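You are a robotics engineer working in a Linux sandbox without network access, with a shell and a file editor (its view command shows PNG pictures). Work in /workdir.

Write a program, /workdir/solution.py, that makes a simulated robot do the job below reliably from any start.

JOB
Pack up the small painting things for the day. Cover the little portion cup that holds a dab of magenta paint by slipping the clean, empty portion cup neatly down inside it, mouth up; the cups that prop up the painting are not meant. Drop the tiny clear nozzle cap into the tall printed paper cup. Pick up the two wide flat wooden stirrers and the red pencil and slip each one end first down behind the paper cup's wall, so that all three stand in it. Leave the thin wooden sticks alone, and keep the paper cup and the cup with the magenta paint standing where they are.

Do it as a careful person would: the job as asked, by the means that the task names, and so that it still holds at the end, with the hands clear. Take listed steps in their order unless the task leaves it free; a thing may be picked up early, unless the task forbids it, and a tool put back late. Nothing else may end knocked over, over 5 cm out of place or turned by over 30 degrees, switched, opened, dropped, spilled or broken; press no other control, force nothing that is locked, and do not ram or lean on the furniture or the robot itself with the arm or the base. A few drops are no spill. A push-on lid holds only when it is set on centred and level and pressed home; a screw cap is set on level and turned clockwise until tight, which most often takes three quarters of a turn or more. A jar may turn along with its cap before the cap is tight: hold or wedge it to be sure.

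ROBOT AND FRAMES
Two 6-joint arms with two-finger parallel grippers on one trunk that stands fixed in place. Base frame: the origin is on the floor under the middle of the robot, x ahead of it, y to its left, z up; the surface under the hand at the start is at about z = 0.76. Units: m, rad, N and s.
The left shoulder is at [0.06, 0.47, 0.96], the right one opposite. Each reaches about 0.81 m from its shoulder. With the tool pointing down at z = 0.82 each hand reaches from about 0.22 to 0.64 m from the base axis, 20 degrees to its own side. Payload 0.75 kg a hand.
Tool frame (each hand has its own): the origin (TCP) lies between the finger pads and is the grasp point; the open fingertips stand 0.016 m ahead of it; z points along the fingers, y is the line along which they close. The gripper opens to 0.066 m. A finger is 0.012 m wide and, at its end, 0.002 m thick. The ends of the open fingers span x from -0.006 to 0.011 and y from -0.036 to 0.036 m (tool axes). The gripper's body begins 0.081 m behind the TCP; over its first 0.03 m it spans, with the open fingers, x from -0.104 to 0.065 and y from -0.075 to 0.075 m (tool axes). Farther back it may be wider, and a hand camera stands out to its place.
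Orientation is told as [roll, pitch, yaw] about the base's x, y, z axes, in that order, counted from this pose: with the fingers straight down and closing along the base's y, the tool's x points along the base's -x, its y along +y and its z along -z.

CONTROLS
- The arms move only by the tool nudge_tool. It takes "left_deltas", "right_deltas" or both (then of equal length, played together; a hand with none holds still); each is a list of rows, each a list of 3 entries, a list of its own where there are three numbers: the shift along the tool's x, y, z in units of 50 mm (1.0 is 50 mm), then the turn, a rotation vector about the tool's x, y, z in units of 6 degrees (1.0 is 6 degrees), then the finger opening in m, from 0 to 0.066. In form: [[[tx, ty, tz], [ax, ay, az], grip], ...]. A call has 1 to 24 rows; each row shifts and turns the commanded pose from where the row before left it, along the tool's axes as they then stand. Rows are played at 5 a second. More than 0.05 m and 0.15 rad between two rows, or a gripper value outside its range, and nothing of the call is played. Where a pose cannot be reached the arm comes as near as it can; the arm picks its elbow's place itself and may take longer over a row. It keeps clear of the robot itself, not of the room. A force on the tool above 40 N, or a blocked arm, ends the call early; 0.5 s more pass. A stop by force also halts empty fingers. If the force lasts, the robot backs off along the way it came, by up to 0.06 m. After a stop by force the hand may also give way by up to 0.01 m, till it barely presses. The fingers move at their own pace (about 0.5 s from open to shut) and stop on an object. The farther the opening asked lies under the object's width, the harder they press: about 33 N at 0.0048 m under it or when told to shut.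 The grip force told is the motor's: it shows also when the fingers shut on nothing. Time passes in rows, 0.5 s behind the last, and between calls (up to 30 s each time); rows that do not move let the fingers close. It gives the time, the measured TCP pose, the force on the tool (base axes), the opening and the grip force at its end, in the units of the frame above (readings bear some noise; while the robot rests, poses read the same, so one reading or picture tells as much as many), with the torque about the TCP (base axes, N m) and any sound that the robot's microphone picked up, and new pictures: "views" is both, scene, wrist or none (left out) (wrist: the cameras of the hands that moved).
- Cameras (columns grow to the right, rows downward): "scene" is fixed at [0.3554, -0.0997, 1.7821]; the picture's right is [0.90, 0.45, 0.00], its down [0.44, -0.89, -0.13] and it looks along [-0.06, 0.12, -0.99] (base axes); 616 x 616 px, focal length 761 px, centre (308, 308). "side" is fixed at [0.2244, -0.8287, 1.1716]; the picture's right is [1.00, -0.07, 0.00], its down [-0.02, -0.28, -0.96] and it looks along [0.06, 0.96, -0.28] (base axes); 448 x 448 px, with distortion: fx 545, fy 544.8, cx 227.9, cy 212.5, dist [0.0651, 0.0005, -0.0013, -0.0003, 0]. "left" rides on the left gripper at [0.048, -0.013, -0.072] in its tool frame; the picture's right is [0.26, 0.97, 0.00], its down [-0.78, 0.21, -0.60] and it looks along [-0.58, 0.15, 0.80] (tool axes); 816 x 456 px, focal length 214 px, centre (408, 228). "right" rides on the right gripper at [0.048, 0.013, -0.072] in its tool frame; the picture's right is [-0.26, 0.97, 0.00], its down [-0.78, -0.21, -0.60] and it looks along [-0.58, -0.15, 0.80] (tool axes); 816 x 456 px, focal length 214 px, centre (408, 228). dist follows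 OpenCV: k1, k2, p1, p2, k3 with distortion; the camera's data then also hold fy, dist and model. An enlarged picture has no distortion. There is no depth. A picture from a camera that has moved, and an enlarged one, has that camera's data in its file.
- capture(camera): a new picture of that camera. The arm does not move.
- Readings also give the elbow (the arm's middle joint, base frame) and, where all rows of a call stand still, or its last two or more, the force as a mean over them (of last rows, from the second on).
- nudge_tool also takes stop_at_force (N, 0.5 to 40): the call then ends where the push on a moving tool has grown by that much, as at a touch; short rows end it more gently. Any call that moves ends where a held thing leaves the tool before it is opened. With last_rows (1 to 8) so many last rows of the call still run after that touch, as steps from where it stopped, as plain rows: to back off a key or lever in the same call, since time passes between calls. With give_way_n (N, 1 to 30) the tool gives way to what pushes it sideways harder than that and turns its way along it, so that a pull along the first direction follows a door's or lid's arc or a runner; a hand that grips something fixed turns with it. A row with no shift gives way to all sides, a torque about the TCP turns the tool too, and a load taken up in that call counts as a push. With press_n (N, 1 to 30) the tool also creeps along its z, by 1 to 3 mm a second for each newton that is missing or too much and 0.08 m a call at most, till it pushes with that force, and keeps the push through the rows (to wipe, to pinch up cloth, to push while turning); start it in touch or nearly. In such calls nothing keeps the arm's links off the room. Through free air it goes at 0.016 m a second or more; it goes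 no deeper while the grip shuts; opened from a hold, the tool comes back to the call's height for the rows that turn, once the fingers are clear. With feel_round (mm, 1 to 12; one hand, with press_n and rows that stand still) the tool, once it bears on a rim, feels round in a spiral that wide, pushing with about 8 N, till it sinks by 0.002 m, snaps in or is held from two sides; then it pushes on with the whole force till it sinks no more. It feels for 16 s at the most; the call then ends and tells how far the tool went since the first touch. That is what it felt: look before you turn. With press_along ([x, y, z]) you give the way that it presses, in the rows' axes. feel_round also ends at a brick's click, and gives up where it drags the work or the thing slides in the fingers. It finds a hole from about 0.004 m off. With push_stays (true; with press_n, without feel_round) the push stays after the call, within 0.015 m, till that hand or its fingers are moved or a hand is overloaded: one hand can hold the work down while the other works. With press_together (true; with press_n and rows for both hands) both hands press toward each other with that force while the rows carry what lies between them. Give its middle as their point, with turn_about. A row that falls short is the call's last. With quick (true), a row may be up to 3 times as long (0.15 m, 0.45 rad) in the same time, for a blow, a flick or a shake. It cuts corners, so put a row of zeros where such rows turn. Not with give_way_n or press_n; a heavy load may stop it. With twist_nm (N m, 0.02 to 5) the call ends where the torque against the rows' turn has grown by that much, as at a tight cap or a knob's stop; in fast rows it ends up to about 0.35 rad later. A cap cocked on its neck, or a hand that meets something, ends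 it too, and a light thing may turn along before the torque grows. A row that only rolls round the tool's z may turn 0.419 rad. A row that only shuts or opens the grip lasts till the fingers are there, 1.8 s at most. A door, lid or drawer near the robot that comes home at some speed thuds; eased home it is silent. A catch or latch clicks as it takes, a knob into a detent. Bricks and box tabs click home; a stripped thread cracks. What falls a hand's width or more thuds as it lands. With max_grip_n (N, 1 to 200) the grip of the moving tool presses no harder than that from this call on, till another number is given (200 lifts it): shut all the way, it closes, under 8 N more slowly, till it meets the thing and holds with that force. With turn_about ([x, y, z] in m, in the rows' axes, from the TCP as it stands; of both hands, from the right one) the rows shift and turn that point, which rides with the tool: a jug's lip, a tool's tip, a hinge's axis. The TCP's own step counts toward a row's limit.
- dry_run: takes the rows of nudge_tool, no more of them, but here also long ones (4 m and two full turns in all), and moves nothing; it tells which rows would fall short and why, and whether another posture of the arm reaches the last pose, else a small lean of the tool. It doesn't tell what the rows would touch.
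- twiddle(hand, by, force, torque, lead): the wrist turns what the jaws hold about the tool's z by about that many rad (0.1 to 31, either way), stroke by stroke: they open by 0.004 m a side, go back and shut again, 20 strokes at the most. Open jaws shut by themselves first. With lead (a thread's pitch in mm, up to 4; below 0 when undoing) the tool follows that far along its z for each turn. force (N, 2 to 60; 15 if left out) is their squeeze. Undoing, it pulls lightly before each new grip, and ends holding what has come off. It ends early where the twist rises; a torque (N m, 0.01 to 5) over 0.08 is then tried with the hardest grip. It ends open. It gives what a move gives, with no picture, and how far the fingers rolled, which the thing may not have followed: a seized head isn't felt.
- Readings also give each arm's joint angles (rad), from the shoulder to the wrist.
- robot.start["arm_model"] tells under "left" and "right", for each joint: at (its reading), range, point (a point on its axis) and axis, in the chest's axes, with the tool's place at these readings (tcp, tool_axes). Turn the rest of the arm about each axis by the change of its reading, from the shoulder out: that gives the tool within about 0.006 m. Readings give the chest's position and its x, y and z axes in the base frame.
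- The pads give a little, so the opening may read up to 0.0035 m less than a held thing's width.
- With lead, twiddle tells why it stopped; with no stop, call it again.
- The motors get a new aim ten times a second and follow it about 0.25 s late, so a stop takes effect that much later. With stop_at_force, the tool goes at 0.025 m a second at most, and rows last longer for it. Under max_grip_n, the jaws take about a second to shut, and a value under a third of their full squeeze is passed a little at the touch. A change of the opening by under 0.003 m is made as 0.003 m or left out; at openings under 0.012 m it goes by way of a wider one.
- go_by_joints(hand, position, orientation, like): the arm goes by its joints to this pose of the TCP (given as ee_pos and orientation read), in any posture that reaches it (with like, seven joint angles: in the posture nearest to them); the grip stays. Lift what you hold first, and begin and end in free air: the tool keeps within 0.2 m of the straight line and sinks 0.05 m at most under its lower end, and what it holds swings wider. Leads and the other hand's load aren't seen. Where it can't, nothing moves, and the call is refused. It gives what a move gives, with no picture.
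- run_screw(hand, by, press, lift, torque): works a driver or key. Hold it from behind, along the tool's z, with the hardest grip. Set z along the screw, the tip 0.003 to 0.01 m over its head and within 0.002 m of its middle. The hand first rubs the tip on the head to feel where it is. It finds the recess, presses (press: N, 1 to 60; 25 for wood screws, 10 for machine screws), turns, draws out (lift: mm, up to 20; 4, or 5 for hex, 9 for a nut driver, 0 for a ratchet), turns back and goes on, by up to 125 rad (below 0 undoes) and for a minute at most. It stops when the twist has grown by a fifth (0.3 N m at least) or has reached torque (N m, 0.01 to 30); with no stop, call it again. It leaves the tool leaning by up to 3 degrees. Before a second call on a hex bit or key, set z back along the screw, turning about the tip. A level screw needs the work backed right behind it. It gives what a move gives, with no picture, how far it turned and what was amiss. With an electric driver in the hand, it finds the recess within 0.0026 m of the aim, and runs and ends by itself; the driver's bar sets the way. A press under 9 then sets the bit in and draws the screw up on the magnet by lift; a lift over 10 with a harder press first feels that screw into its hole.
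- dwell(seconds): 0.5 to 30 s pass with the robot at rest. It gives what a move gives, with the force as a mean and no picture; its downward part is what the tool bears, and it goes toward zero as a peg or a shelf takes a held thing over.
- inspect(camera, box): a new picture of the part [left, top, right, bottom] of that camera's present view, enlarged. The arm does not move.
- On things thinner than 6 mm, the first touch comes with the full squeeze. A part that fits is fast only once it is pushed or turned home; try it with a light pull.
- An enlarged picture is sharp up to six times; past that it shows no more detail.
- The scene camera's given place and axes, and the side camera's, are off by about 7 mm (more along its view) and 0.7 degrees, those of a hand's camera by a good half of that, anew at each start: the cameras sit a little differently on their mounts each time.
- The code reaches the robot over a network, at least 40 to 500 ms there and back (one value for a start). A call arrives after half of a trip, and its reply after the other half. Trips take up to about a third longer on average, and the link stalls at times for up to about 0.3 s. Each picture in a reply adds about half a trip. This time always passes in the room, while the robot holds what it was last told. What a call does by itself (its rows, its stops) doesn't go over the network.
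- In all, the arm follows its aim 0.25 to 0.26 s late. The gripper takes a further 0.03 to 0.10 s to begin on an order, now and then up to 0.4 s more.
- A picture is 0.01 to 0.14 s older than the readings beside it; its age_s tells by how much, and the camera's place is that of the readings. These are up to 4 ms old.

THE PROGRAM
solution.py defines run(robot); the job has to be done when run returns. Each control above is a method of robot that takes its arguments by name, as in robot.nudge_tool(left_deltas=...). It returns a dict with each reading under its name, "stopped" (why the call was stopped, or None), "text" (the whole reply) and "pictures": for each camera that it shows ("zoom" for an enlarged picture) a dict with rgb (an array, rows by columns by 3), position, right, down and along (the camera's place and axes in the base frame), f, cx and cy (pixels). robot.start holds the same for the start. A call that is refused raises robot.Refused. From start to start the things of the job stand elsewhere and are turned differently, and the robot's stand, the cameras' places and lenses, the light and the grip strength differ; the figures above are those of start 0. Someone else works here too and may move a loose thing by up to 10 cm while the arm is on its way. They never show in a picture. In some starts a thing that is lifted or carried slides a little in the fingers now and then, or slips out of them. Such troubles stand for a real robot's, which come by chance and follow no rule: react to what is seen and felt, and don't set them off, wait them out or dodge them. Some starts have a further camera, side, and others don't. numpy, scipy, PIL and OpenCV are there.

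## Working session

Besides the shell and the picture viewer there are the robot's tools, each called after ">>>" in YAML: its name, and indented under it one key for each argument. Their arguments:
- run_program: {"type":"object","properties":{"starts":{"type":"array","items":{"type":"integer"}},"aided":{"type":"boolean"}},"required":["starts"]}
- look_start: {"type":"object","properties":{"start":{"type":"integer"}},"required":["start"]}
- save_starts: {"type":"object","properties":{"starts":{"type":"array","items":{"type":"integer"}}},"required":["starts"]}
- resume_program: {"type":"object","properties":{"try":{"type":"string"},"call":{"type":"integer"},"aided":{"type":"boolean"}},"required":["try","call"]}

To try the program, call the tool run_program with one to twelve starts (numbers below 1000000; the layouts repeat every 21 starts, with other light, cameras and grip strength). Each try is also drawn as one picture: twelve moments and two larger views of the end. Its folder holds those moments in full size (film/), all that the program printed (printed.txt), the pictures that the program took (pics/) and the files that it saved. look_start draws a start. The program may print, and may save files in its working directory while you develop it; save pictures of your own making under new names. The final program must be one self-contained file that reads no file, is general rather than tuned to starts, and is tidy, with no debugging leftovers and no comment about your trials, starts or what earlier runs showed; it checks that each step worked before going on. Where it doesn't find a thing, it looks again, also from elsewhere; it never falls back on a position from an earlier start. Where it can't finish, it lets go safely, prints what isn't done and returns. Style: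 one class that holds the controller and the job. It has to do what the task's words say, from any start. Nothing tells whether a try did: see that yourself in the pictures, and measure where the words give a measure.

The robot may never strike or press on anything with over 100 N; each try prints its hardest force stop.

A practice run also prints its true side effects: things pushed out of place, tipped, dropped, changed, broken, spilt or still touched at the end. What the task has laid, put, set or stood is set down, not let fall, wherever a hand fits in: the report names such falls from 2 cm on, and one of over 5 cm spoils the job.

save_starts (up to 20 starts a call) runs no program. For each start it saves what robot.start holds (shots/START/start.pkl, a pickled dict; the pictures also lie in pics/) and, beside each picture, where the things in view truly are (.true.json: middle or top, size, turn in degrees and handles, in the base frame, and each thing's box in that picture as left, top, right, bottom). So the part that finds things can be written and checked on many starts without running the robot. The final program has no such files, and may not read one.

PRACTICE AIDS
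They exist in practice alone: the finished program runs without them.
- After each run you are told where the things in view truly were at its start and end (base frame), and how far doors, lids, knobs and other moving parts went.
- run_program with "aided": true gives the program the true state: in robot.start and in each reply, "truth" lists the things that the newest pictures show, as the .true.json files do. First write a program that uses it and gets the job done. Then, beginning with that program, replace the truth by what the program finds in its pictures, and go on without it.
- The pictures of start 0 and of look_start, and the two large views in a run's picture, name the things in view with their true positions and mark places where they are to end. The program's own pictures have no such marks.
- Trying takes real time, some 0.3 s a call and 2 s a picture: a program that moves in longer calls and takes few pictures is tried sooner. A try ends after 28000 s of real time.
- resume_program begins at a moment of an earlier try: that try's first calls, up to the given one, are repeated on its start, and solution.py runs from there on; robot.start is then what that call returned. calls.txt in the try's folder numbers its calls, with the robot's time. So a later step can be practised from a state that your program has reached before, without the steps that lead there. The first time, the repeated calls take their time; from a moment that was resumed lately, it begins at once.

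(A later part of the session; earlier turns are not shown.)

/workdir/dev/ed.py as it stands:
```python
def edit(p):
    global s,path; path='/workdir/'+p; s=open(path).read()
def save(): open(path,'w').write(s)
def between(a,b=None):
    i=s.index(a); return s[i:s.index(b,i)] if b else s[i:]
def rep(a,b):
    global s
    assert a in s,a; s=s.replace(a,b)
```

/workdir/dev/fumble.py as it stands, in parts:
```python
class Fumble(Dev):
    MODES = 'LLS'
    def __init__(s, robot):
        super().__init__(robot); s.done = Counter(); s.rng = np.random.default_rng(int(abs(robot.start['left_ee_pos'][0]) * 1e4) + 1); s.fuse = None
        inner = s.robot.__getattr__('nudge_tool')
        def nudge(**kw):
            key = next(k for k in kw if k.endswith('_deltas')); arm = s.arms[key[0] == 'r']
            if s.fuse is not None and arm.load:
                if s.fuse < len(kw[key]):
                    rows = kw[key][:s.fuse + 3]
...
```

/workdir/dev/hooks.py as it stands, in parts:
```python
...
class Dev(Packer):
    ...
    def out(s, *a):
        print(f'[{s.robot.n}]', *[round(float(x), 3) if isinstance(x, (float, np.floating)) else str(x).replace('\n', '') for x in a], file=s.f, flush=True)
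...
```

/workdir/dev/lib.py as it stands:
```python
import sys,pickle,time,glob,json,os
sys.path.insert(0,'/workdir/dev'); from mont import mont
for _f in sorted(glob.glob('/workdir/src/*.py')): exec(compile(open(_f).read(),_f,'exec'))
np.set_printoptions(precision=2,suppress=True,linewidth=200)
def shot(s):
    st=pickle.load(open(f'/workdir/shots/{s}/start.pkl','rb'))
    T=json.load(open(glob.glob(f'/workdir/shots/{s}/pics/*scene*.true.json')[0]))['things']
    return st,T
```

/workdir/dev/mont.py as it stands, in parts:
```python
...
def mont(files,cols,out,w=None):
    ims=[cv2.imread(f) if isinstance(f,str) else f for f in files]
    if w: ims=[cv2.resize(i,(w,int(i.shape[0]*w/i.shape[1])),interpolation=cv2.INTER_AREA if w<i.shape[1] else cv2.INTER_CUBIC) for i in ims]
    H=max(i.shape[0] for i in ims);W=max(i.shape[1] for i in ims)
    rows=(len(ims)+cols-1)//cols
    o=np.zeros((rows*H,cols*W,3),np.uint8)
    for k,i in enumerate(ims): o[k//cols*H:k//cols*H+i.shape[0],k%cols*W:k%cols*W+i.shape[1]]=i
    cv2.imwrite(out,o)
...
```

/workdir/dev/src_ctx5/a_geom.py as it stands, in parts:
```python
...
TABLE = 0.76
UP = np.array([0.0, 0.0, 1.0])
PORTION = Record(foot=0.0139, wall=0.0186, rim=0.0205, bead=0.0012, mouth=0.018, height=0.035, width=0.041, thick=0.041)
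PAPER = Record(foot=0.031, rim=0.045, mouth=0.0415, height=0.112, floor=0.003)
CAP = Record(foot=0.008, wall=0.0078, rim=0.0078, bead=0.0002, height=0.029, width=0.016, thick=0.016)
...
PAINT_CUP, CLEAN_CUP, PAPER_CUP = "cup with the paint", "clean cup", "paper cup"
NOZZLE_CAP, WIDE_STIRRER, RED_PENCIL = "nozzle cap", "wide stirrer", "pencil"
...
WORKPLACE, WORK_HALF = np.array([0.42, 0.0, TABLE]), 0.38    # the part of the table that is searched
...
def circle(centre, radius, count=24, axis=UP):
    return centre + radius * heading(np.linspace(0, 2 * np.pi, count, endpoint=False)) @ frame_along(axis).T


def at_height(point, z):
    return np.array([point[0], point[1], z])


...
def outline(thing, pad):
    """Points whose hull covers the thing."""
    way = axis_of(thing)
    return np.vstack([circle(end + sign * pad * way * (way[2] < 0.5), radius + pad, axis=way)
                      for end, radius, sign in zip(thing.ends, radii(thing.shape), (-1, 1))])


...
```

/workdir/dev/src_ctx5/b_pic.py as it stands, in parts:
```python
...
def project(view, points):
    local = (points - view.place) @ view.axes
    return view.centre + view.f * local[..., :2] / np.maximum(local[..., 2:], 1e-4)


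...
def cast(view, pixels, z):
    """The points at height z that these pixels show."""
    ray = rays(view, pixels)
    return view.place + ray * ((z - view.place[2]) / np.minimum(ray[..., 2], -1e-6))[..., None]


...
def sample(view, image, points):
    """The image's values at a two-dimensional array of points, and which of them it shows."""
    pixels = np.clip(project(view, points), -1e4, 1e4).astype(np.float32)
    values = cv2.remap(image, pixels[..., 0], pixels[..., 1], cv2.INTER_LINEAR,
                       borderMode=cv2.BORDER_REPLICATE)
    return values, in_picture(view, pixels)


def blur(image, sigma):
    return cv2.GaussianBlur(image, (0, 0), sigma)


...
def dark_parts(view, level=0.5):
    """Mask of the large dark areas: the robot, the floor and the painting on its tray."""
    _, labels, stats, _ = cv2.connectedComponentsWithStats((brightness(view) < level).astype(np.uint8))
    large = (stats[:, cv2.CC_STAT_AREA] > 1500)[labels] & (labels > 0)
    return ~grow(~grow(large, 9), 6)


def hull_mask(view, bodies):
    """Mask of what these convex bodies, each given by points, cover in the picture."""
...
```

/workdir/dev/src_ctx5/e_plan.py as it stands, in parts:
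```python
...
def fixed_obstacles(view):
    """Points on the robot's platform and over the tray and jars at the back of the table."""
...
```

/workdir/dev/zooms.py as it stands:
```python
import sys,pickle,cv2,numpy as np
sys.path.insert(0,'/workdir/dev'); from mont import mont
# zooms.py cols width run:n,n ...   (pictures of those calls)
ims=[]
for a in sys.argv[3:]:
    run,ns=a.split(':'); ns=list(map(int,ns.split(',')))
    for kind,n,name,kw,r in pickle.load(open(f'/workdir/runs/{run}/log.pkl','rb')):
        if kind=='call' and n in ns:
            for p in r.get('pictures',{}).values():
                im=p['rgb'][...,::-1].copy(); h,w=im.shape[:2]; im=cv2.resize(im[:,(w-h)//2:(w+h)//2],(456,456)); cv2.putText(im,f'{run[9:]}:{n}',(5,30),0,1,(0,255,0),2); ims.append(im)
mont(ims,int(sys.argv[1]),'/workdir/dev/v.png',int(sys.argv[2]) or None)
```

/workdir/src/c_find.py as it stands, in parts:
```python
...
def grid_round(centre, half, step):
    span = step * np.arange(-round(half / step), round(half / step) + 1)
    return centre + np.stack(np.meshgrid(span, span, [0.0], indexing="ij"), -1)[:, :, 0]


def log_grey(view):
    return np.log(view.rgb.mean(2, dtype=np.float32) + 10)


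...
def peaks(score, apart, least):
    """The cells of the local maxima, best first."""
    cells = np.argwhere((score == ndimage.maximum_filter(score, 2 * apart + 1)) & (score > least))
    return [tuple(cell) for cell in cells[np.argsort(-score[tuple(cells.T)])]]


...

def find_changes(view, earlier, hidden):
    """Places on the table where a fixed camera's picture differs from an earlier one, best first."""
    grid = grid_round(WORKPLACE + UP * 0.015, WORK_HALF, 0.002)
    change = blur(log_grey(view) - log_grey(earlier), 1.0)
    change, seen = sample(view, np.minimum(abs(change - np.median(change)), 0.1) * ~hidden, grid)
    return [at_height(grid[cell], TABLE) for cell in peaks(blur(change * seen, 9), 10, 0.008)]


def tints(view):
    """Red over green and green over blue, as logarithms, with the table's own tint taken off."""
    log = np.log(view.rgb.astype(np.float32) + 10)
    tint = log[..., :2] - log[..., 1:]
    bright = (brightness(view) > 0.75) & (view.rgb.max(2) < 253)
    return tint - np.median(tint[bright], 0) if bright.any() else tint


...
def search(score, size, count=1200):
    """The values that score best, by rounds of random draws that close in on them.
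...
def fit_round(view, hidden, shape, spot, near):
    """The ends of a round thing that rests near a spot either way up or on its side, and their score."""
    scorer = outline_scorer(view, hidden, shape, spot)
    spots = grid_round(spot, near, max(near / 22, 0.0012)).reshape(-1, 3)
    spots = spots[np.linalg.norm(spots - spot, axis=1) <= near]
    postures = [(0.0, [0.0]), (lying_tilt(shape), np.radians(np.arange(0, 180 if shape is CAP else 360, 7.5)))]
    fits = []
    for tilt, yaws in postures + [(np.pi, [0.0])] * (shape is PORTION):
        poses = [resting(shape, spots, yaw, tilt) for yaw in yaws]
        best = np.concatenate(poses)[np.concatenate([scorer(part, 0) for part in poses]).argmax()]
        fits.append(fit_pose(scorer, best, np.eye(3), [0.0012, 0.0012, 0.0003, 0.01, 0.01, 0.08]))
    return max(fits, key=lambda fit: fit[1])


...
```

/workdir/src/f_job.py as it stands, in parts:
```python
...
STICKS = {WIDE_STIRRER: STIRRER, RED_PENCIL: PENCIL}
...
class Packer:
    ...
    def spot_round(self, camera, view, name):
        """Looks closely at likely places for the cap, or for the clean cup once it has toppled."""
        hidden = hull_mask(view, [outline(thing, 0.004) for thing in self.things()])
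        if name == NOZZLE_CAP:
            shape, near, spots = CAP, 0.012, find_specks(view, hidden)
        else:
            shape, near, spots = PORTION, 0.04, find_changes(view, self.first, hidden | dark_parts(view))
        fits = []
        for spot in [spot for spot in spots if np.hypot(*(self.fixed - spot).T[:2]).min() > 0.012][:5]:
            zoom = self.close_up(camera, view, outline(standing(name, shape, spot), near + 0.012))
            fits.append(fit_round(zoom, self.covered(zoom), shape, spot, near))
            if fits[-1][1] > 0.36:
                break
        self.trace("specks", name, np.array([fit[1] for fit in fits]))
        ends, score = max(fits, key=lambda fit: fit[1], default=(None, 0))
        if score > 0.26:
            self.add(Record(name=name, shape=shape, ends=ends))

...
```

View /workdir/dev/v.png

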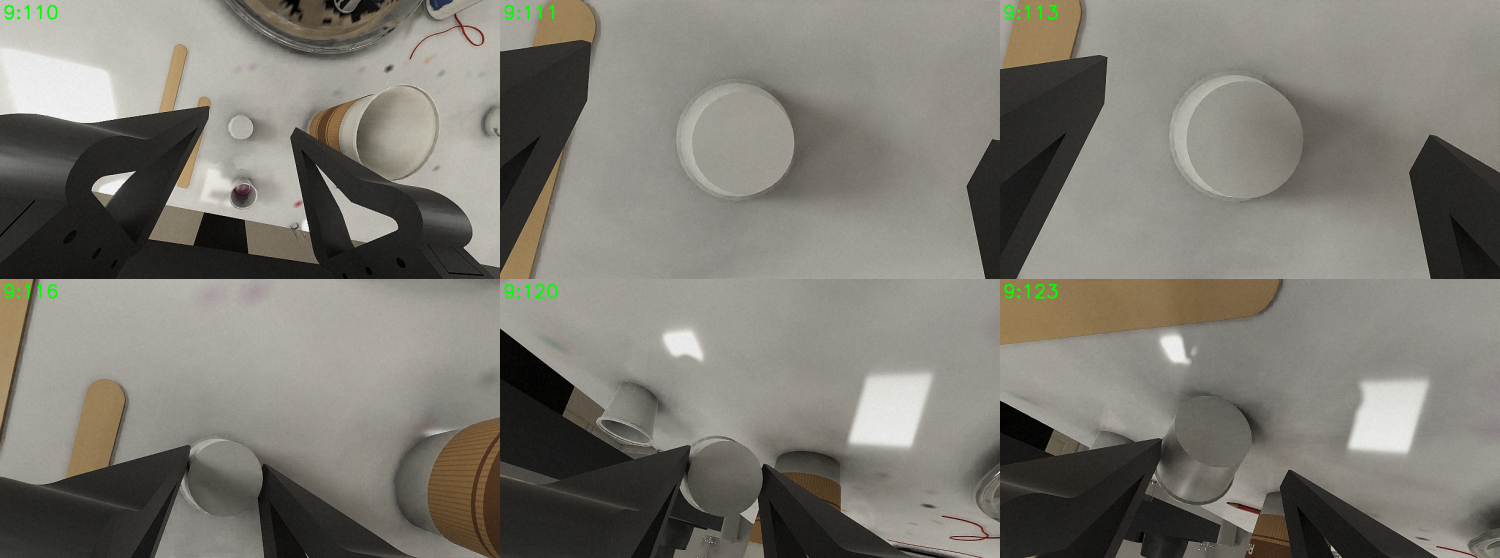

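```bash
cd /workdir; python3 dev/zooms.py 3 400 022_start9:128,129,130,131,132,133 && echo ok
```

```text
ok
```

View /workdir/dev/v.png

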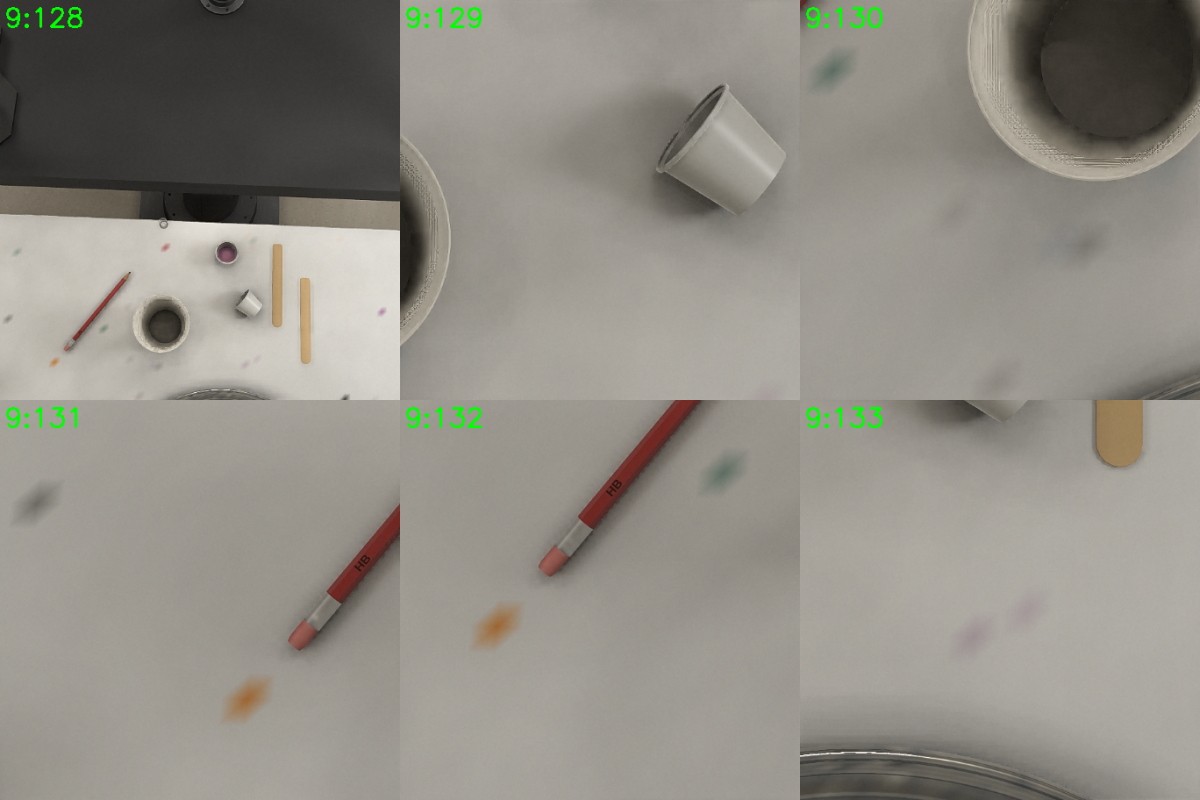

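```bash
cd /workdir; cat > dev/e1.py <<'E'
exec(open('/workdir/dev/ed.py').read())
edit('src/c_find.py')
rep(between('def find_changes','def tints'),'''def find_changes(view, earlier, hidden):
    """Places on the table where a fixed camera shows edges that an earlier picture lacks, best first."""
    grid = grid_round(WORKPLACE + UP * 0.015, WORK_HALF, 0.002)
    now, before = (blur(grey, 0.7) - blur(grey, 2.0) for grey in (log_grey(view), log_grey(earlier)))
    fresh = np.minimum(abs(now), abs(now - before))
    fresh, seen = sample(view, np.clip(fresh - 0.005, 0, 0.02) * ~hidden, grid)
    return [at_height(grid[cell], TABLE) for cell in peaks(blur(fresh * seen, 7), 10, 0.0005)]


''')
save()
E
python3 dev/e1.py; cat > dev/t32.py <<'E'
exec(open('/workdir/dev/lib.py').read())
SH={PAINT_CUP:PORTION,CLEAN_CUP:PORTION,PAPER_CUP:PAPER,NOZZLE_CAP:CAP,**STICKS}
for run,cases in (('022_start9',{73:(382,46),107:(384,56),138:(379,68),173:(379,68)}),('021_start9',{109:(388,59),144:(388,59)}),('021_start5',{63:(419,50)}),('020_start13',{55:(510,61)}),('019_start13',{63:(449,107)})):
    S=[e for e in pickle.load(open(f'/workdir/runs/{run}/log.pkl','rb')) if e[0]=='survey']
    first=Record(**S[0][3])
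    for e in S:
        if e[1] in cases:
            v=Record(**e[3]); th=[Record(name=n,shape=SH[n],ends=x) for n,x in e[4]['things'] if n not in (CLEAN_CUP,NOZZLE_CAP)]
            hid=hull_mask(v,[outline(t,0.004) for t in th])|dark_parts(v); fixed=fixed_obstacles(v)
            sp=[s for s in find_changes(v,first,hid) if np.hypot(*(fixed-s).T[:2]).min()>0.012]
            print(run,e[1],len(sp),[int(np.hypot(*(s[:2]*1000-cases[e[1]]))) for s in sp[:6]])
E
python3 dev/t32.py
```

```text
022_start9 73 5 [10, 145, 326, 387, 193]
022_start9 107 9 [6, 188, 157, 340, 140, 388]
022_start9 138 6 [9, 171, 146, 337, 452, 193]
022_start9 173 7 [9, 166, 148, 406, 349, 474]
021_start9 109 7 [4, 154, 137, 387, 342, 187]
021_start9 144 8 [6, 151, 137, 381, 345, 471]
021_start5 63 23 [9, 233, 188, 285, 344, 230]
020_start13 55 1 [10]
019_start13 63 1 [10]
```

```bash
cd /workdir; sed -i 's/shape, near, spots = PORTION, 0.04,/shape, near, spots = PORTION, 0.025,/' src/f_job.py; sed -i 's/grid_round(spot, near, max(near \/ 22, 0.0012))/grid_round(spot, near, 0.0012)/' src/c_find.py; sed -i "s/MODES = 'LLS'/MODES = 'G'/" dev/fumble.py; dev/build.sh dev/hooks.py dev/fumble.py
```

```text
1859 solution.py
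```

>>> run_program:
  starts: [0,4,7,11,16,19]

```text
start 0: the program ran to its end; ended at 1653 s after 708 calls; force stops 0; side effects: portion cup tipped; picture: runs/023_start0/film.png
truly, at the start (base frame, m): clean portion cup middle [0.395, 0.032, 0.777], turned 85.0 degrees; clean portion cup middle [0.289, 0.059, 0.777], turned -141.0 degrees; nozzle cap middle [0.334, -0.04, 0.775], turned 0.0 degrees; paper cup middle [0.425, -0.057, 0.816], turned 87.0 degrees; wide stirrer middle [0.405, 0.16, 0.761], turned -177.0 degrees; wide stirrer middle [0.332, 0.117, 0.761], turned -3.0 degrees; pencil middle [0.391, -0.196, 0.764], turned -132.0 degrees; small riser cup middle [0.629, 0.103, 0.78], turned -90.0 degrees; small riser cup middle [0.626, -0.045, 0.78], turned -90.0 degrees
truly, at the end (base frame, m): clean portion cup middle [0.376, -0.014, 0.777], turned 12.0 degrees; clean portion cup middle [0.289, 0.059, 0.777], turned -141.0 degrees; nozzle cap middle [0.109, -0.145, 0.053], turned 101.0 degrees; paper cup middle [0.426, -0.059, 0.816], turned 88.0 degrees; wide stirrer middle [0.421, -0.088, 0.838], turned -74.0 degrees; wide stirrer middle [0.408, -0.036, 0.839], turned 121.0 degrees; pencil middle [0.396, -0.07, 0.85], turned -160.0 degrees; lid middle [0.55, -0.45, 0.842], turned -90.0 degrees; black paint tub middle [0.55, -0.45, 0.803], turned -90.0 degrees
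truly, parts that move: kitchen scale tare button slides from 0 (shut) to 2 (open) mm: -0 at the start, -0 to -0 on the way, -0 at the end
Setback: fumbled.
Setback: no clean cup is to be seen.
Setback: no clean cup is to be seen.
Setback: no clean cup is to be seen.
Setback: no clean cup is to be seen.
Setback: no hand can get at the clean cup.
Setback: fumbled.
Setback: the fingers missed the nozzle cap.
Setback: no hand can get at the nozzle cap.
Setback: the nozzle cap is not where it was.
Setback: no hand can get at the nozzle cap.
Setback: no hand can get at the nozzle cap.
Setback: fumbled.
Setback: the wide stirrer is not where it was.
Setback: fumbled.
Setback: fumbled.
Setback: fumbled.
Setback: fumbled.
Not done: the clean cup is not packed.
Not done: the nozzle cap is not packed.

start 4: the program ran to its end; ended at 795 s after 408 calls; force stops 0; side effects: none; picture: runs/023_start4/film.png
truly, at the start (base frame, m): clean portion cup middle [0.432, 0.032, 0.777], turned 34.0 degrees; clean portion cup middle [0.35, 0.04, 0.777], turned -90.0 degrees; nozzle cap middle [0.35, -0.124, 0.775], turned -96.0 degrees; paper cup middle [0.454, -0.079, 0.816], turned 180.0 degrees; wide stirrer middle [0.45, 0.17, 0.761], turned 0.0 degrees; wide stirrer middle [0.394, 0.133, 0.761], turned -11.0 degrees; pencil middle [0.454, -0.168, 0.764], turned 20.0 degrees
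truly, at the end (base frame, m): clean portion cup middle [0.35, 0.04, 0.799], turned 40.0 degrees; clean portion cup middle [0.35, 0.04, 0.777], turned -90.0 degrees; nozzle cap middle [0.463, -0.084, 0.772], turned -131.0 degrees; paper cup middle [0.454, -0.076, 0.816], turned 178.0 degrees; wide stirrer middle [0.441, -0.052, 0.839], turned -71.0 degrees; wide stirrer middle [0.507, -0.005, 0.761], turned -16.0 degrees; pencil middle [0.425, -0.067, 0.849], turned 157.0 degrees; lid middle [0.6, -0.45, 0.842], turned -90.0 degrees; black paint tub middle [0.6, -0.45, 0.803], turned -90.0 degrees
Setback: fumbled.
Setback: fumbled.
Setback: fumbled.
Setback: fumbled.
Setback: fumbled.
Setback: no hand can get at the wide stirrer.
Setback: no hand can get at the wide stirrer.
Setback: no hand can get at the wide stirrer.
Setback: no hand can get at the wide stirrer.
Setback: no hand can get at the wide stirrer.
Setback: no hand can get at the wide stirrer.
Setback: no hand can get at the wide stirrer.
Setback: no hand can get at the wide stirrer.
Setback: fumbled.
Setback: the pencil is not where it was.
Setback: fumbled.
Not done: the wide stirrer is not packed.

start 7: the program ran to its end; ended at 1183 s after 510 calls; force stops 0; side effects: portion cup tipped; picture: runs/023_start7/film.png
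truly, at the start (base frame, m): clean portion cup middle [0.449, 0.108, 0.777], turned -45.0 degrees; clean portion cup middle [0.35, 0.09, 0.777], turned -90.0 degrees; nozzle cap middle [0.332, -0.063, 0.775], turned 32.0 degrees; paper cup middle [0.476, 0.007, 0.816], turned 3.0 degrees; wide stirrer middle [0.45, 0.22, 0.761], turned 0.0 degrees; wide stirrer middle [0.39, 0.17, 0.761], turned 0.0 degrees; pencil middle [0.469, -0.138, 0.764], turned 70.0 degrees
truly, at the end (base frame, m): 
Setback: fumbled.
Setback: no clean cup is to be seen.
Setback: no clean cup is to be seen.
Setback: no clean cup is to be seen.
Setback: no clean cup is to be seen.
Setback: no clean cup is to be seen.
Setback: fumbled.
Setback: fumbled.
Setback: fumbled.
Setback: fumbled.
Setback: no hand can get at the wide stirrer.
Setback: no hand can get at the wide stirrer.
Setback: no hand can get at the wide stirrer.
Setback: no hand can get at the wide stirrer.
Setback: no hand can get at the wide stirrer.
Setback: no hand can get at the wide stirrer.
Setback: no hand can get at the wide stirrer.
Setback: no hand can get at the wide stirrer.
Setback: the pencil is not where it was.
Setback: fumbled.
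Setback: fumbled.
Not done: the clean cup is not packed.
Not done: the wide stirrer is not packed.

start 11: the program ran to its end; ended at 1086 s after 603 calls; force stops 0; side effects: none; picture: runs/023_start11/film.png
truly, at the start (base frame, m): clean portion cup middle [0.438, 0.036, 0.777], turned 88.0 degrees; clean portion cup middle [0.345, 0.044, 0.777], turned 107.0 degrees; nozzle cap middle [0.392, -0.133, 0.775], turned 16.0 degrees; paper cup middle [0.46, -0.047, 0.816], turned 1.0 degrees; wide stirrer middle [0.45, 0.17, 0.761], turned 0.0 degrees; wide stirrer middle [0.401, 0.113, 0.761], turned 168.0 degrees; pencil middle [0.45, -0.19, 0.764], turned -90.0 degrees
truly, at the end (base frame, m): clean portion cup middle [0.346, 0.043, 0.799], turned -84.0 degrees; clean portion cup middle [0.346, 0.043, 0.777], turned 107.0 degrees; nozzle cap middle [0.525, -0.149, 0.767], turned 111.0 degrees; paper cup middle [0.461, -0.048, 0.816], turned 1.0 degrees; wide stirrer middle [0.45, 0.022, 0.761], turned 31.0 degrees; wide stirrer middle [0.426, -0.023, 0.762], turned -139.0 degrees; pencil middle [0.464, -0.018, 0.848], turned 79.0 degrees; lid middle [0.6, -0.45, 0.842], turned -90.0 degrees; black paint tub middle [0.6, -0.45, 0.803], turned -90.0 degrees
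Setback: fumbled.
Setback: fumbled.
Setback: no hand can get at the nozzle cap.
Setback: no hand can get at the nozzle cap.
Setback: no hand can get at the nozzle cap.
Setback: the nozzle cap is not where it was.
Setback: no hand can get at the nozzle cap.
Setback: fumbled.
Setback: fumbled.
Setback: no hand can get at the wide stirrer.
Setback: no hand can get at the wide stirrer.
Setback: no hand can get at the wide stirrer.
Setback: no hand can get at the wide stirrer.
Setback: no hand can get at the wide stirrer.
Setback: no hand can get at the wide stirrer.
Setback: no hand can get at the wide stirrer.
Setback: no hand can get at the wide stirrer.
Setback: no hand can get at the wide stirrer.
Setback: no hand can get at the wide stirrer.
Setback: fumbled.
Setback: fumbled.
Not done: the nozzle cap is not packed.
Not done: the wide stirrer is not packed.

start 16: the program ran to its end; ended at 1089 s after 551 calls; force stops 0; side effects: none; picture: runs/023_start16/film.png
truly, at the start (base frame, m): clean portion cup middle [0.396, 0.034, 0.777], turned -8.0 degrees; clean portion cup middle [0.305, 0.021, 0.777], turned -169.0 degrees; nozzle cap middle [0.322, -0.2, 0.775], turned 156.0 degrees; paper cup middle [0.393, -0.052, 0.816], turned 92.0 degrees; wide stirrer middle [0.4, 0.174, 0.761], turned 27.0 degrees; wide stirrer middle [0.34, 0.12, 0.761], turned 0.0 degrees; pencil middle [0.41, -0.203, 0.764], turned -76.0 degrees; small riser cup middle [0.629, 0.103, 0.78], turned -90.0 degrees
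truly, at the end (base frame, m): clean portion cup middle [0.306, 0.021, 0.799], turned 177.0 degrees; clean portion cup middle [0.306, 0.021, 0.777], turned -169.0 degrees; nozzle cap middle [0.515, -0.052, 0.767], turned -9.0 degrees; paper cup middle [0.393, -0.052, 0.816], turned 92.0 degrees; wide stirrer middle [0.418, -0.063, 0.836], turned -23.0 degrees; wide stirrer middle [0.438, 0.088, 0.761], turned 17.0 degrees; pencil middle [0.375, -0.08, 0.85], turned -124.0 degrees; lid middle [0.55, -0.45, 0.842], turned -90.0 degrees; black paint tub middle [0.55, -0.45, 0.803], turned -90.0 degrees
Setback: fumbled.
Setback: fumbled.
Setback: the nozzle cap is not where it was.
Setback: no hand can get at the nozzle cap.
Setback: the nozzle cap is not where it was.
Setback: the fingers missed the nozzle cap.
Setback: no hand can get at the nozzle cap.
Setback: fumbled.
Setback: fumbled.
Setback: fumbled.
Setback: no hand can get at the wide stirrer.
Setback: no hand can get at the wide stirrer.
Setback: no hand can get at the wide stirrer.
Setback: no hand can get at the wide stirrer.
Setback: no hand can get at the wide stirrer.
Setback: no hand can get at the wide stirrer.
Setback: no hand can get at the wide stirrer.
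Setback: no hand can get at the wide stirrer.
Setback: fumbled.
Not done: the nozzle cap is not packed.
Not done: the wide stirrer is not packed.

start 19: the program ran to its end; ended at 1267 s after 537 calls; force stops 0; side effects: portion cup tipped; picture: runs/023_start19/film.png
truly, at the start (base frame, m): clean portion cup middle [0.414, 0.041, 0.777], turned -9.0 degrees; clean portion cup middle [0.313, 0.06, 0.777], turned 44.0 degrees; nozzle cap middle [0.369, -0.178, 0.775], turned -160.0 degrees; paper cup middle [0.42, -0.06, 0.816], turned -90.0 degrees; wide stirrer middle [0.411, 0.168, 0.761], turned -16.0 degrees; wide stirrer middle [0.34, 0.12, 0.761], turned 0.0 degrees; pencil middle [0.4, -0.19, 0.764], turned -90.0 degrees; small riser cup middle [0.626, -0.045, 0.78], turned -90.0 degrees; stir stick middle [0.691, -0.22, 0.824], turned -99.0 degrees
truly, at the end (base frame, m): 
Setback: fumbled.
Setback: no clean cup is to be seen.
Setback: no clean cup is to be seen.
Setback: no clean cup is to be seen.
Setback: no clean cup is to be seen.
Setback: no clean cup is to be seen.
Setback: fumbled.
Setback: fumbled.
Setback: the left arm stopped: stopped in row 7 (left hand): the held thing left the tool; the commanded pose is now the measured one.
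Setback: fumbled.
Setback: fumbled.
Setback: the right arm stopped: stopped in row 9 (right hand): the held thing left the tool; the commanded pose is now the measured one.
Not done: the clean cup is not packed.
```

```bash
cd /workdir; cat > dev/surv.py <<'E'
exec(open('/workdir/dev/lib.py').read())
# surv.py cols width run:n,n  -> overhead picture of the survey that ended at/after call n, things drawn
ims=[]
for a in sys.argv[3:]:
    run,ns=a.split(':'); S=[e for e in pickle.load(open(f'/workdir/runs/{run}/log.pkl','rb')) if e[0]=='survey']
    for n in map(int,ns.split(',')):
        e=next((e for e in S if e[1]>=n),S[-1]); v=Record(**e[3])
        g=np.stack(np.meshgrid(np.arange(0.66,0.16,-0.0008),np.arange(0.28,-0.30,-0.0008),[TABLE],indexing='ij'),-1)[:,:,0]
        im=sample(v,v.rgb,g)[0][...,::-1].copy()
        for name,ends in e[4]['things']:
            p=cast(v,project(v,ends),TABLE); px=np.round(np.c_[(0.28-p[:,1]),(0.66-p[:,0])]/0.0008).astype(int)
            cv2.line(im,tuple(px[0].tolist()),tuple(px[1].tolist()),(255,0,0),1); cv2.circle(im,tuple(px[1].tolist()),3,(255,0,0),1)
        cv2.putText(im,f'{run[9:]}:{e[1]}',(5,30),0,1,(0,255,0),2); ims.append(im)
mont(ims,int(sys.argv[1]),'/workdir/dev/v.png',int(sys.argv[2]) or None)
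E
for s in 0 4 7 11 16 19; do echo == $s; grep -e FUMBLE -e "specks clean" -e " plan" -e MISHAP runs/023_start$s/out.txt | cut -c1-60 | awk '{k=$2 $3 $4 $5; if (k!=p) print; p=k}' | grep -v fumbled | tr '\n' ';' | cut -c1-1500; echo; done
```

```text
== 0
[40] plan -0.018 left [-0.03 -0.17 -0.98] [-0.03 -0.17 -0.98;[50] FUMBLE drop clean cup;[59] specks clean cup [0.24];[84] MISHAP no clean cup is to be seen;[87] specks clean cup [0.25 0.18];[112] MISHAP no clean cup is to be seen;[114] specks clean cup [0.24];[139] MISHAP no clean cup is to be seen;[141] specks clean cup [0.25];[166] MISHAP no clean cup is to be seen;[169] specks clean cup [0.25 0.31];[170] plan -2.731 left [ 0.64  0.11 -0.76] [-0.63  0.11 -0.7;[170] MISHAP no hand can get at the clean cup;[172] specks clean cup [0.24];[173] plan -0.175 right [ 0.33 -0.07 -0.94] [ 0.34  0.   -0.;[186] FUMBLE drop nozzle cap;[196] specks clean cup [0.24];[215] plan -0.732 left [ 0.49 -0.11 -0.87] [ 0.25 -0.43 -0.8;[229] MISHAP the fingers missed the nozzle cap;[237] specks clean cup [0.25];[264] plan -5.374 left [ 0.47  0.32 -0.82] [ 0.25 -0.43 -0.8;[264] MISHAP no hand can get at the nozzle cap;[268] specks clean cup [0.25 0.17];[287] plan -0.523 left [ 0.  0. -1.] [ 0.25 -0.43 -0.87];[290] MISHAP the nozzle cap is not where it was;[297] specks clean cup [0.23];[324] plan -9.273 right [ 0.  0. -1.] [ 0.16  0.06 -0.98];[324] MISHAP no hand can get at the nozzle cap;[328] specks clean cup [0.24 0.16];[355] plan -5.616 left [ 0.47  0.33 -0.82] [ 0.25 -0.43 -0.8;[355] MISHAP no hand can get at the nozzle cap;[358] specks clean cup [0.24];[363] plan -0.238 left 0 1 0.0;[384] FUMBLE drop wide stirrer;[397] specks clean cup [0.25];[402] plan -0.399 left 0 1 0.209;[408] MISHAP the wi

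== 4
[40] plan -0.036 left [ 0.11 -0.13 -0.98] [ 0.11 -0.13 -0.98;[50] FUMBLE drop clean cup;[59] plan -0.149 left [ 0.  0. -1.] [ 0.  0. -1.];[93] plan -0.107 right [ 0.08 -0.03 -1.  ] [-0.06  0.34 -0.9;[104] FUMBLE drop nozzle cap;[113] plan -0.754 left 1 -1 0.209;[130] FUMBLE drop wide stirrer;[141] plan -0.876 left 0 -1 0.209;[162] FUMBLE drop wide stirrer;[173] plan -1.197 left 1 -1 0.209;[191] FUMBLE drop wide stirrer;[201] plan -1.291 left 1 -1 0.209;[240] MISHAP no hand can get at the wide stirrer;[272] plan -0.946 right 0 -1 0.0;[288] FUMBLE drop pencil;[306] plan -1.226 right 1 1 0.209;[312] MISHAP the pencil is not where it was;[337] plan -1.588 right 1 -1 0.419;[359] FUMBLE drop pencil;[370] plan -1.507 right 0 1 0.209;

== 7
[40] plan -0.018 left [-0.06 -0.16 -0.98] [-0.06 -0.16 -0.98;[50] FUMBLE drop clean cup;[59] specks clean cup [0.21];[84] MISHAP no clean cup is to be seen;[86] specks clean cup [0.21];[111] MISHAP no clean cup is to be seen;[113] specks clean cup [0.21];[138] MISHAP no clean cup is to be seen;[140] specks clean cup [0.21];[165] MISHAP no clean cup is to be seen;[167] specks clean cup [0.21];[192] MISHAP no clean cup is to be seen;[194] specks clean cup [0.21];[195] plan -0.204 right [ 0.  0. -1.] [ 0.25  0.43 -0.87];[206] FUMBLE drop nozzle cap;[216] specks clean cup [0.22];[216] plan -0.425 left 1 1 0.209;[235] FUMBLE drop wide stirrer;[247] specks clean cup [0.24];[247] plan -0.703 left 0 1 0.0;[263] FUMBLE drop wide stirrer;[274] specks clean cup [0.24];[274] plan -0.89 left 0 -1 0.209;[294] FUMBLE drop wide stirrer;[306] specks clean cup [0.24];[306] plan -0.976 left 1 1 0.0;[345] specks clean cup [0.24];[345] MISHAP no hand can get at the wide stirrer;[350] specks clean cup [0.24];[350] MISHAP no hand can get at the wide stirrer;[355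] specks clean cup [0.25];[355] MISHAP no hand can get at the wide stirrer;[360] specks clean cup [0.24];[360] MISHAP no hand can get at the wide stirrer;[365] specks clean cup [0.24];[365] MISHAP no hand can get at the wide stirrer;[370] specks clean cup [0.24];[370] MISHAP no hand can get at the wide stirrer;[375] specks clean cup [0.24];[375] MISHAP no hand can get at the wide stirrer;[380] specks clean cup [0.25];[380] MISHAP no hand can

== 11
[40] plan -0.041 left [ 0.09 -0.24 -0.97] [ 0.09 -0.24 -0.97;[53] FUMBLE drop clean cup;[62] specks clean cup [0.38];[63] plan -0.765 right [-0.08  0.63 -0.77] [ 0.29 -0.57 -0.7;[85] plan -0.078 right [-0.04  0.25 -0.97] [ 0.13  0.22 -0.9;[120] plan -0.137 right [ 0.17  0.01 -0.98] [ 0.32  0.12 -0.;[132] FUMBLE drop nozzle cap;[160] plan -4.643 left [ 0.71 -0.04 -0.71] [ 0.49 -0.41 -0.7;[160] MISHAP no hand can get at the nozzle cap;[189] plan -9.258 right [ 0.  0. -1.] [ 0.17  0.3  -0.94];[189] MISHAP no hand can get at the nozzle cap;[210] plan -4.666 left [ 0.71 -0.03 -0.71] [ 0.49 -0.41 -0.7;[210] MISHAP no hand can get at the nozzle cap;[272] plan -0.386 right [-0.17 -0.05 -0.98] [ 0.06  0.34 -0.;[276] MISHAP the nozzle cap is not where it was;[310] plan -9.4 right [ 0.  0. -1.] [ 0.17  0.3  -0.94];[310] MISHAP no hand can get at the nozzle cap;[317] plan -0.511 left 0 1 0.0;[333] FUMBLE drop wide stirrer;[350] plan -0.629 left 1 1 0.0;[371] FUMBLE drop wide stirrer;[388] MISHAP no hand can get at the wide stirrer;[488] plan -0.689 right 0 1 0.0;[510] FUMBLE drop pencil;[527] plan -0.896 right 0 1 0.0;[548] FUMBLE drop pencil;[565] plan -1.037 right 0 1 0.0;

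== 16
[40] plan -0.018 left [ 0.   -0.17 -0.98] [ 0.   -0.17 -0.98;[53] FUMBLE drop clean cup;[62] specks clean cup [0.57];[63] plan -1.833 left [ 0.18 -0.68 -0.71] [-0.52 -0.24 -0.82;[85] plan -0.15 left [ 0.  0. -1.] [ 0.  0. -1.];[122] plan -0.093 right [ 0.  0. -1.] [ 0.26  0.22 -0.94];[132] FUMBLE drop nozzle cap;[146] plan -1.914 right [ 0.12  0.48 -0.87] [-0.03  0.17 -0.;[150] MISHAP the nozzle cap is not where it was;[184] plan -4.901 left [ 0.47  0.33 -0.82] [ 0.38 -0.32 -0.8;[184] MISHAP no hand can get at the nozzle cap;[205] plan -0.189 left [ 0.  0. -1.] [ 0.25 -0.43 -0.87];[208] MISHAP the nozzle cap is not where it was;[219] plan -2.079 right [ 0.13  0.48 -0.87] [-0.17  0.3  -0.;[234] MISHAP the fingers missed the nozzle cap;[281] plan -9.351 left [ 0.  0. -1.] [ 0.38 -0.32 -0.87];[281] MISHAP no hand can get at the nozzle cap;[288] plan -0.067 left 1 1 0.209;[309] FUMBLE drop wide stirrer;[326] plan -0.267 left 1 -1 0.209;[344] FUMBLE drop wide stirrer;[361] plan -0.417 left 0 1 0.209;[377] FUMBLE drop wide stirrer;[394] plan -0.536 left 1 1 0.209;[436] MISHAP no hand can get at the wide stirrer;[516] plan -0.218 right 0 1 0.0;[533] FUMBLE drop pencil;

== 19
[40] plan -0.018 left [ 0.03 -0.17 -0.98] [ 0.03 -0.17 -0.98;[50] FUMBLE drop clean cup;[59] specks clean cup [0.26];[84] MISHAP no clean cup is to be seen;[86] specks clean cup [0.26];[111] MISHAP no clean cup is to be seen;[113] specks clean cup [0.26];[138] MISHAP no clean cup is to be seen;[140] specks clean cup [0.26];[165] MISHAP no clean cup is to be seen;[167] specks clean cup [0.24];[192] MISHAP no clean cup is to be seen;[194] specks clean cup [0.25];[195] plan -0.105 right [ 0.09  0.01 -1.  ] [ 0.16  0.06 -0.;[206] FUMBLE drop nozzle cap;[217] specks clean cup [0.24 0.2 ];[218] plan -0.246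 right [ 0.08  0.03 -1.  ] [ 0.26  0.22 -0.;[247] specks clean cup [0.25];[247] plan -0.247 left 1 1 0.209;[264] FUMBLE drop wide stirrer;[277] specks clean cup [0.26 0.18];[277] plan -0.34 left 0 1 0.209;[299] MISHAP the left arm stopped: stopped in row 7 (left ha;[310] specks clean cup [0.25 0.18];[310] plan -0.668 left 0 -1 0.209;[327] FUMBLE drop wide stirrer;[339] specks clean cup [0.25];[339] plan -0.57 right 0 1 0.0;[381] specks clean cup [0.24 0.25];[381] plan -1.384 left 0 1 0.0;[425] specks clean cup [0.24 0.26 0.23];[425] plan -0.921 right 0 -1 0.209;[445] FUMBLE drop pencil;[460] specks clean cup [0.24 0.15 0.13 0.19 0.19];[460] plan -1.557 right 0 1 0.209;[482] MISHAP the right arm stopped: stopped in row 9 (right ;[496] specks clean cup [0.24 0.13 0.16 0.15];[496] plan -0.939 right 0 -1 0.0;[537] specks clean cup [0.25 0.12];
```

```bash
cd /workdir; python3 dev/surv.py 4 500 023_start0:59,196,240,700 023_start4:240 023_start7:59,345 023_start11:140,388 023_start16:146,436 023_start19:59 && echo ok
```

```text
ok
```

View /workdir/dev/v.png

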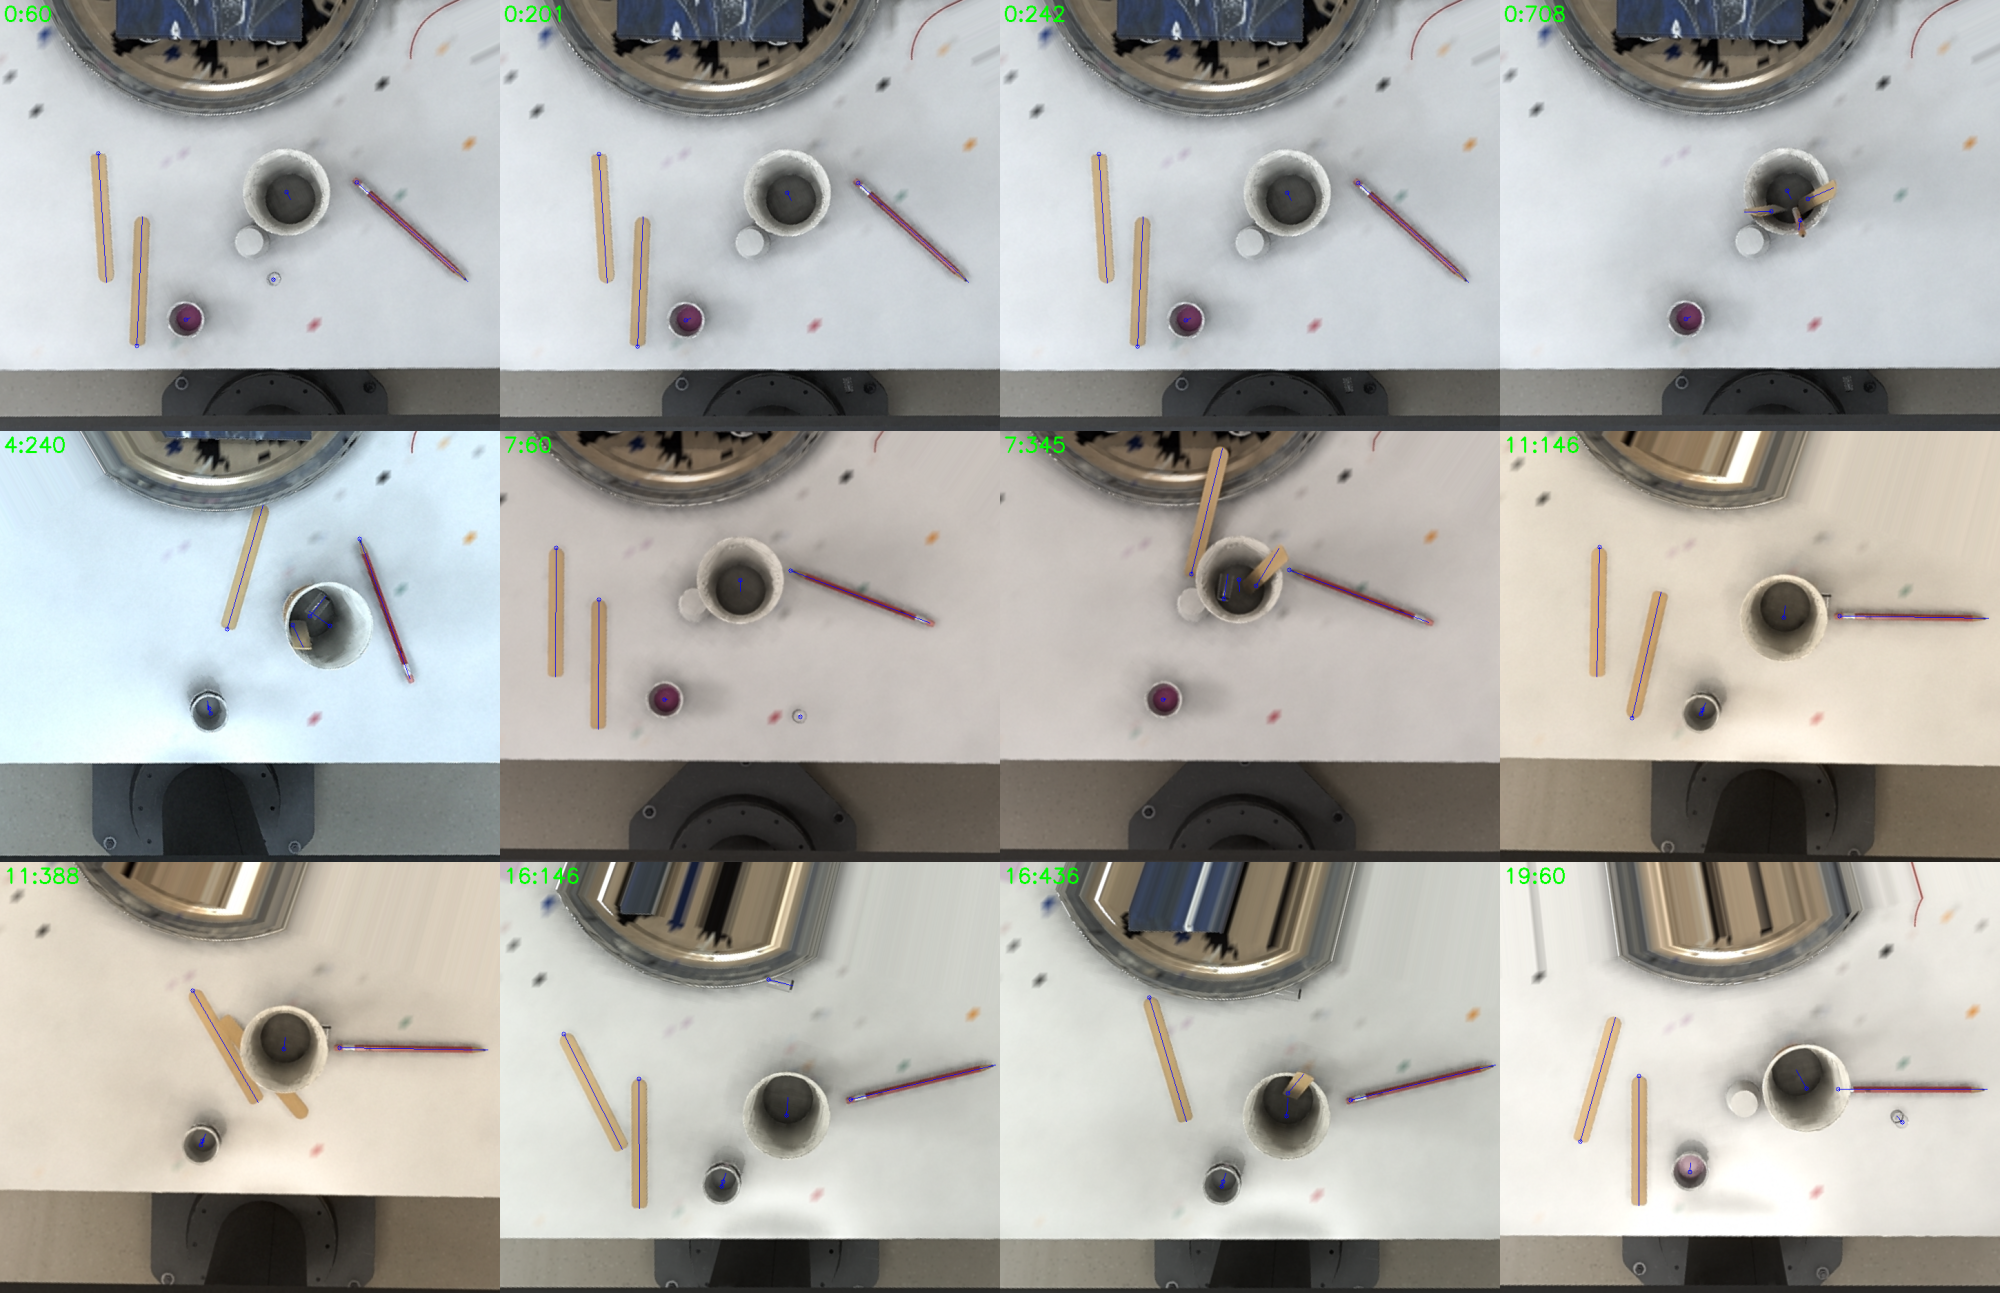

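```bash
cd /workdir; n=0; for d in runs/01[1-8]_*; do n=$((n+1)); [ -f $d/out.txt ] || continue; grep -B1 -e "MISHAP.*left the tool" -e "MISHAP.*slipped" $d/out.txt >/dev/null && { python3 - $d <<'E'
import sys,re
T=open(sys.argv[1]+'/out.txt').read().splitlines()
for i,l in enumerate(T):
    if 'MISHAP' in l and ('left the tool' in l or 'slipped' in l):
        prev=[x for x in T[:i] if re.search(r'\] (taken|lifted|over|in|aim|lower) ',x)][-1]
        what=[x for x in T[:i] if 'find_again' in x and 'paper' not in x and 'paint' not in x][-1].split()[2:4]
        print(sys.argv[1][5:],what,prev.split()[:2],l.split()[0],re.findall(r'row \d+',l))
E
}; done; echo runs $n
```

```text
012_start8 ['wide', 'stirrer'] ['[131]', 'taken'] [134] ['row 5']
016_start0 ['wide', 'stirrer'] ['[237]', 'lifted'] [239] ['row 13']
017_start21 ['wide', 'stirrer'] ['[198]', 'taken'] [201] ['row 9']
017_start21 ['wide', 'stirrer'] ['[234]', 'lifted'] [236] ['row 10']
017_start21 ['wide', 'stirrer'] ['[302]', 'taken'] [305] ['row 8']
017_start21 ['wide', 'stirrer'] ['[334]', 'taken'] [336] ['row 4']
017_start21 ['wide', 'stirrer'] ['[365]', 'taken'] [367] ['row 4']
017_start21 ['wide', 'stirrer'] ['[391]', 'taken'] [393] ['row 4']
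018_start29 ['wide', 'stirrer'] ['[165]', 'taken'] [168] ['row 5']
018_start29 ['wide', 'stirrer'] ['[193]', 'taken'] [195] ['row 6']
018_start33 ['wide', 'stirrer'] ['[116]', 'taken'] [119] ['row 9']
018_start33 ['wide', 'stirrer'] ['[199]', 'over'] [204] ['row 7']
018_start35 ['wide', 'stirrer'] ['[168]', 'lifted'] [171] ['row 10']
runs 45
```

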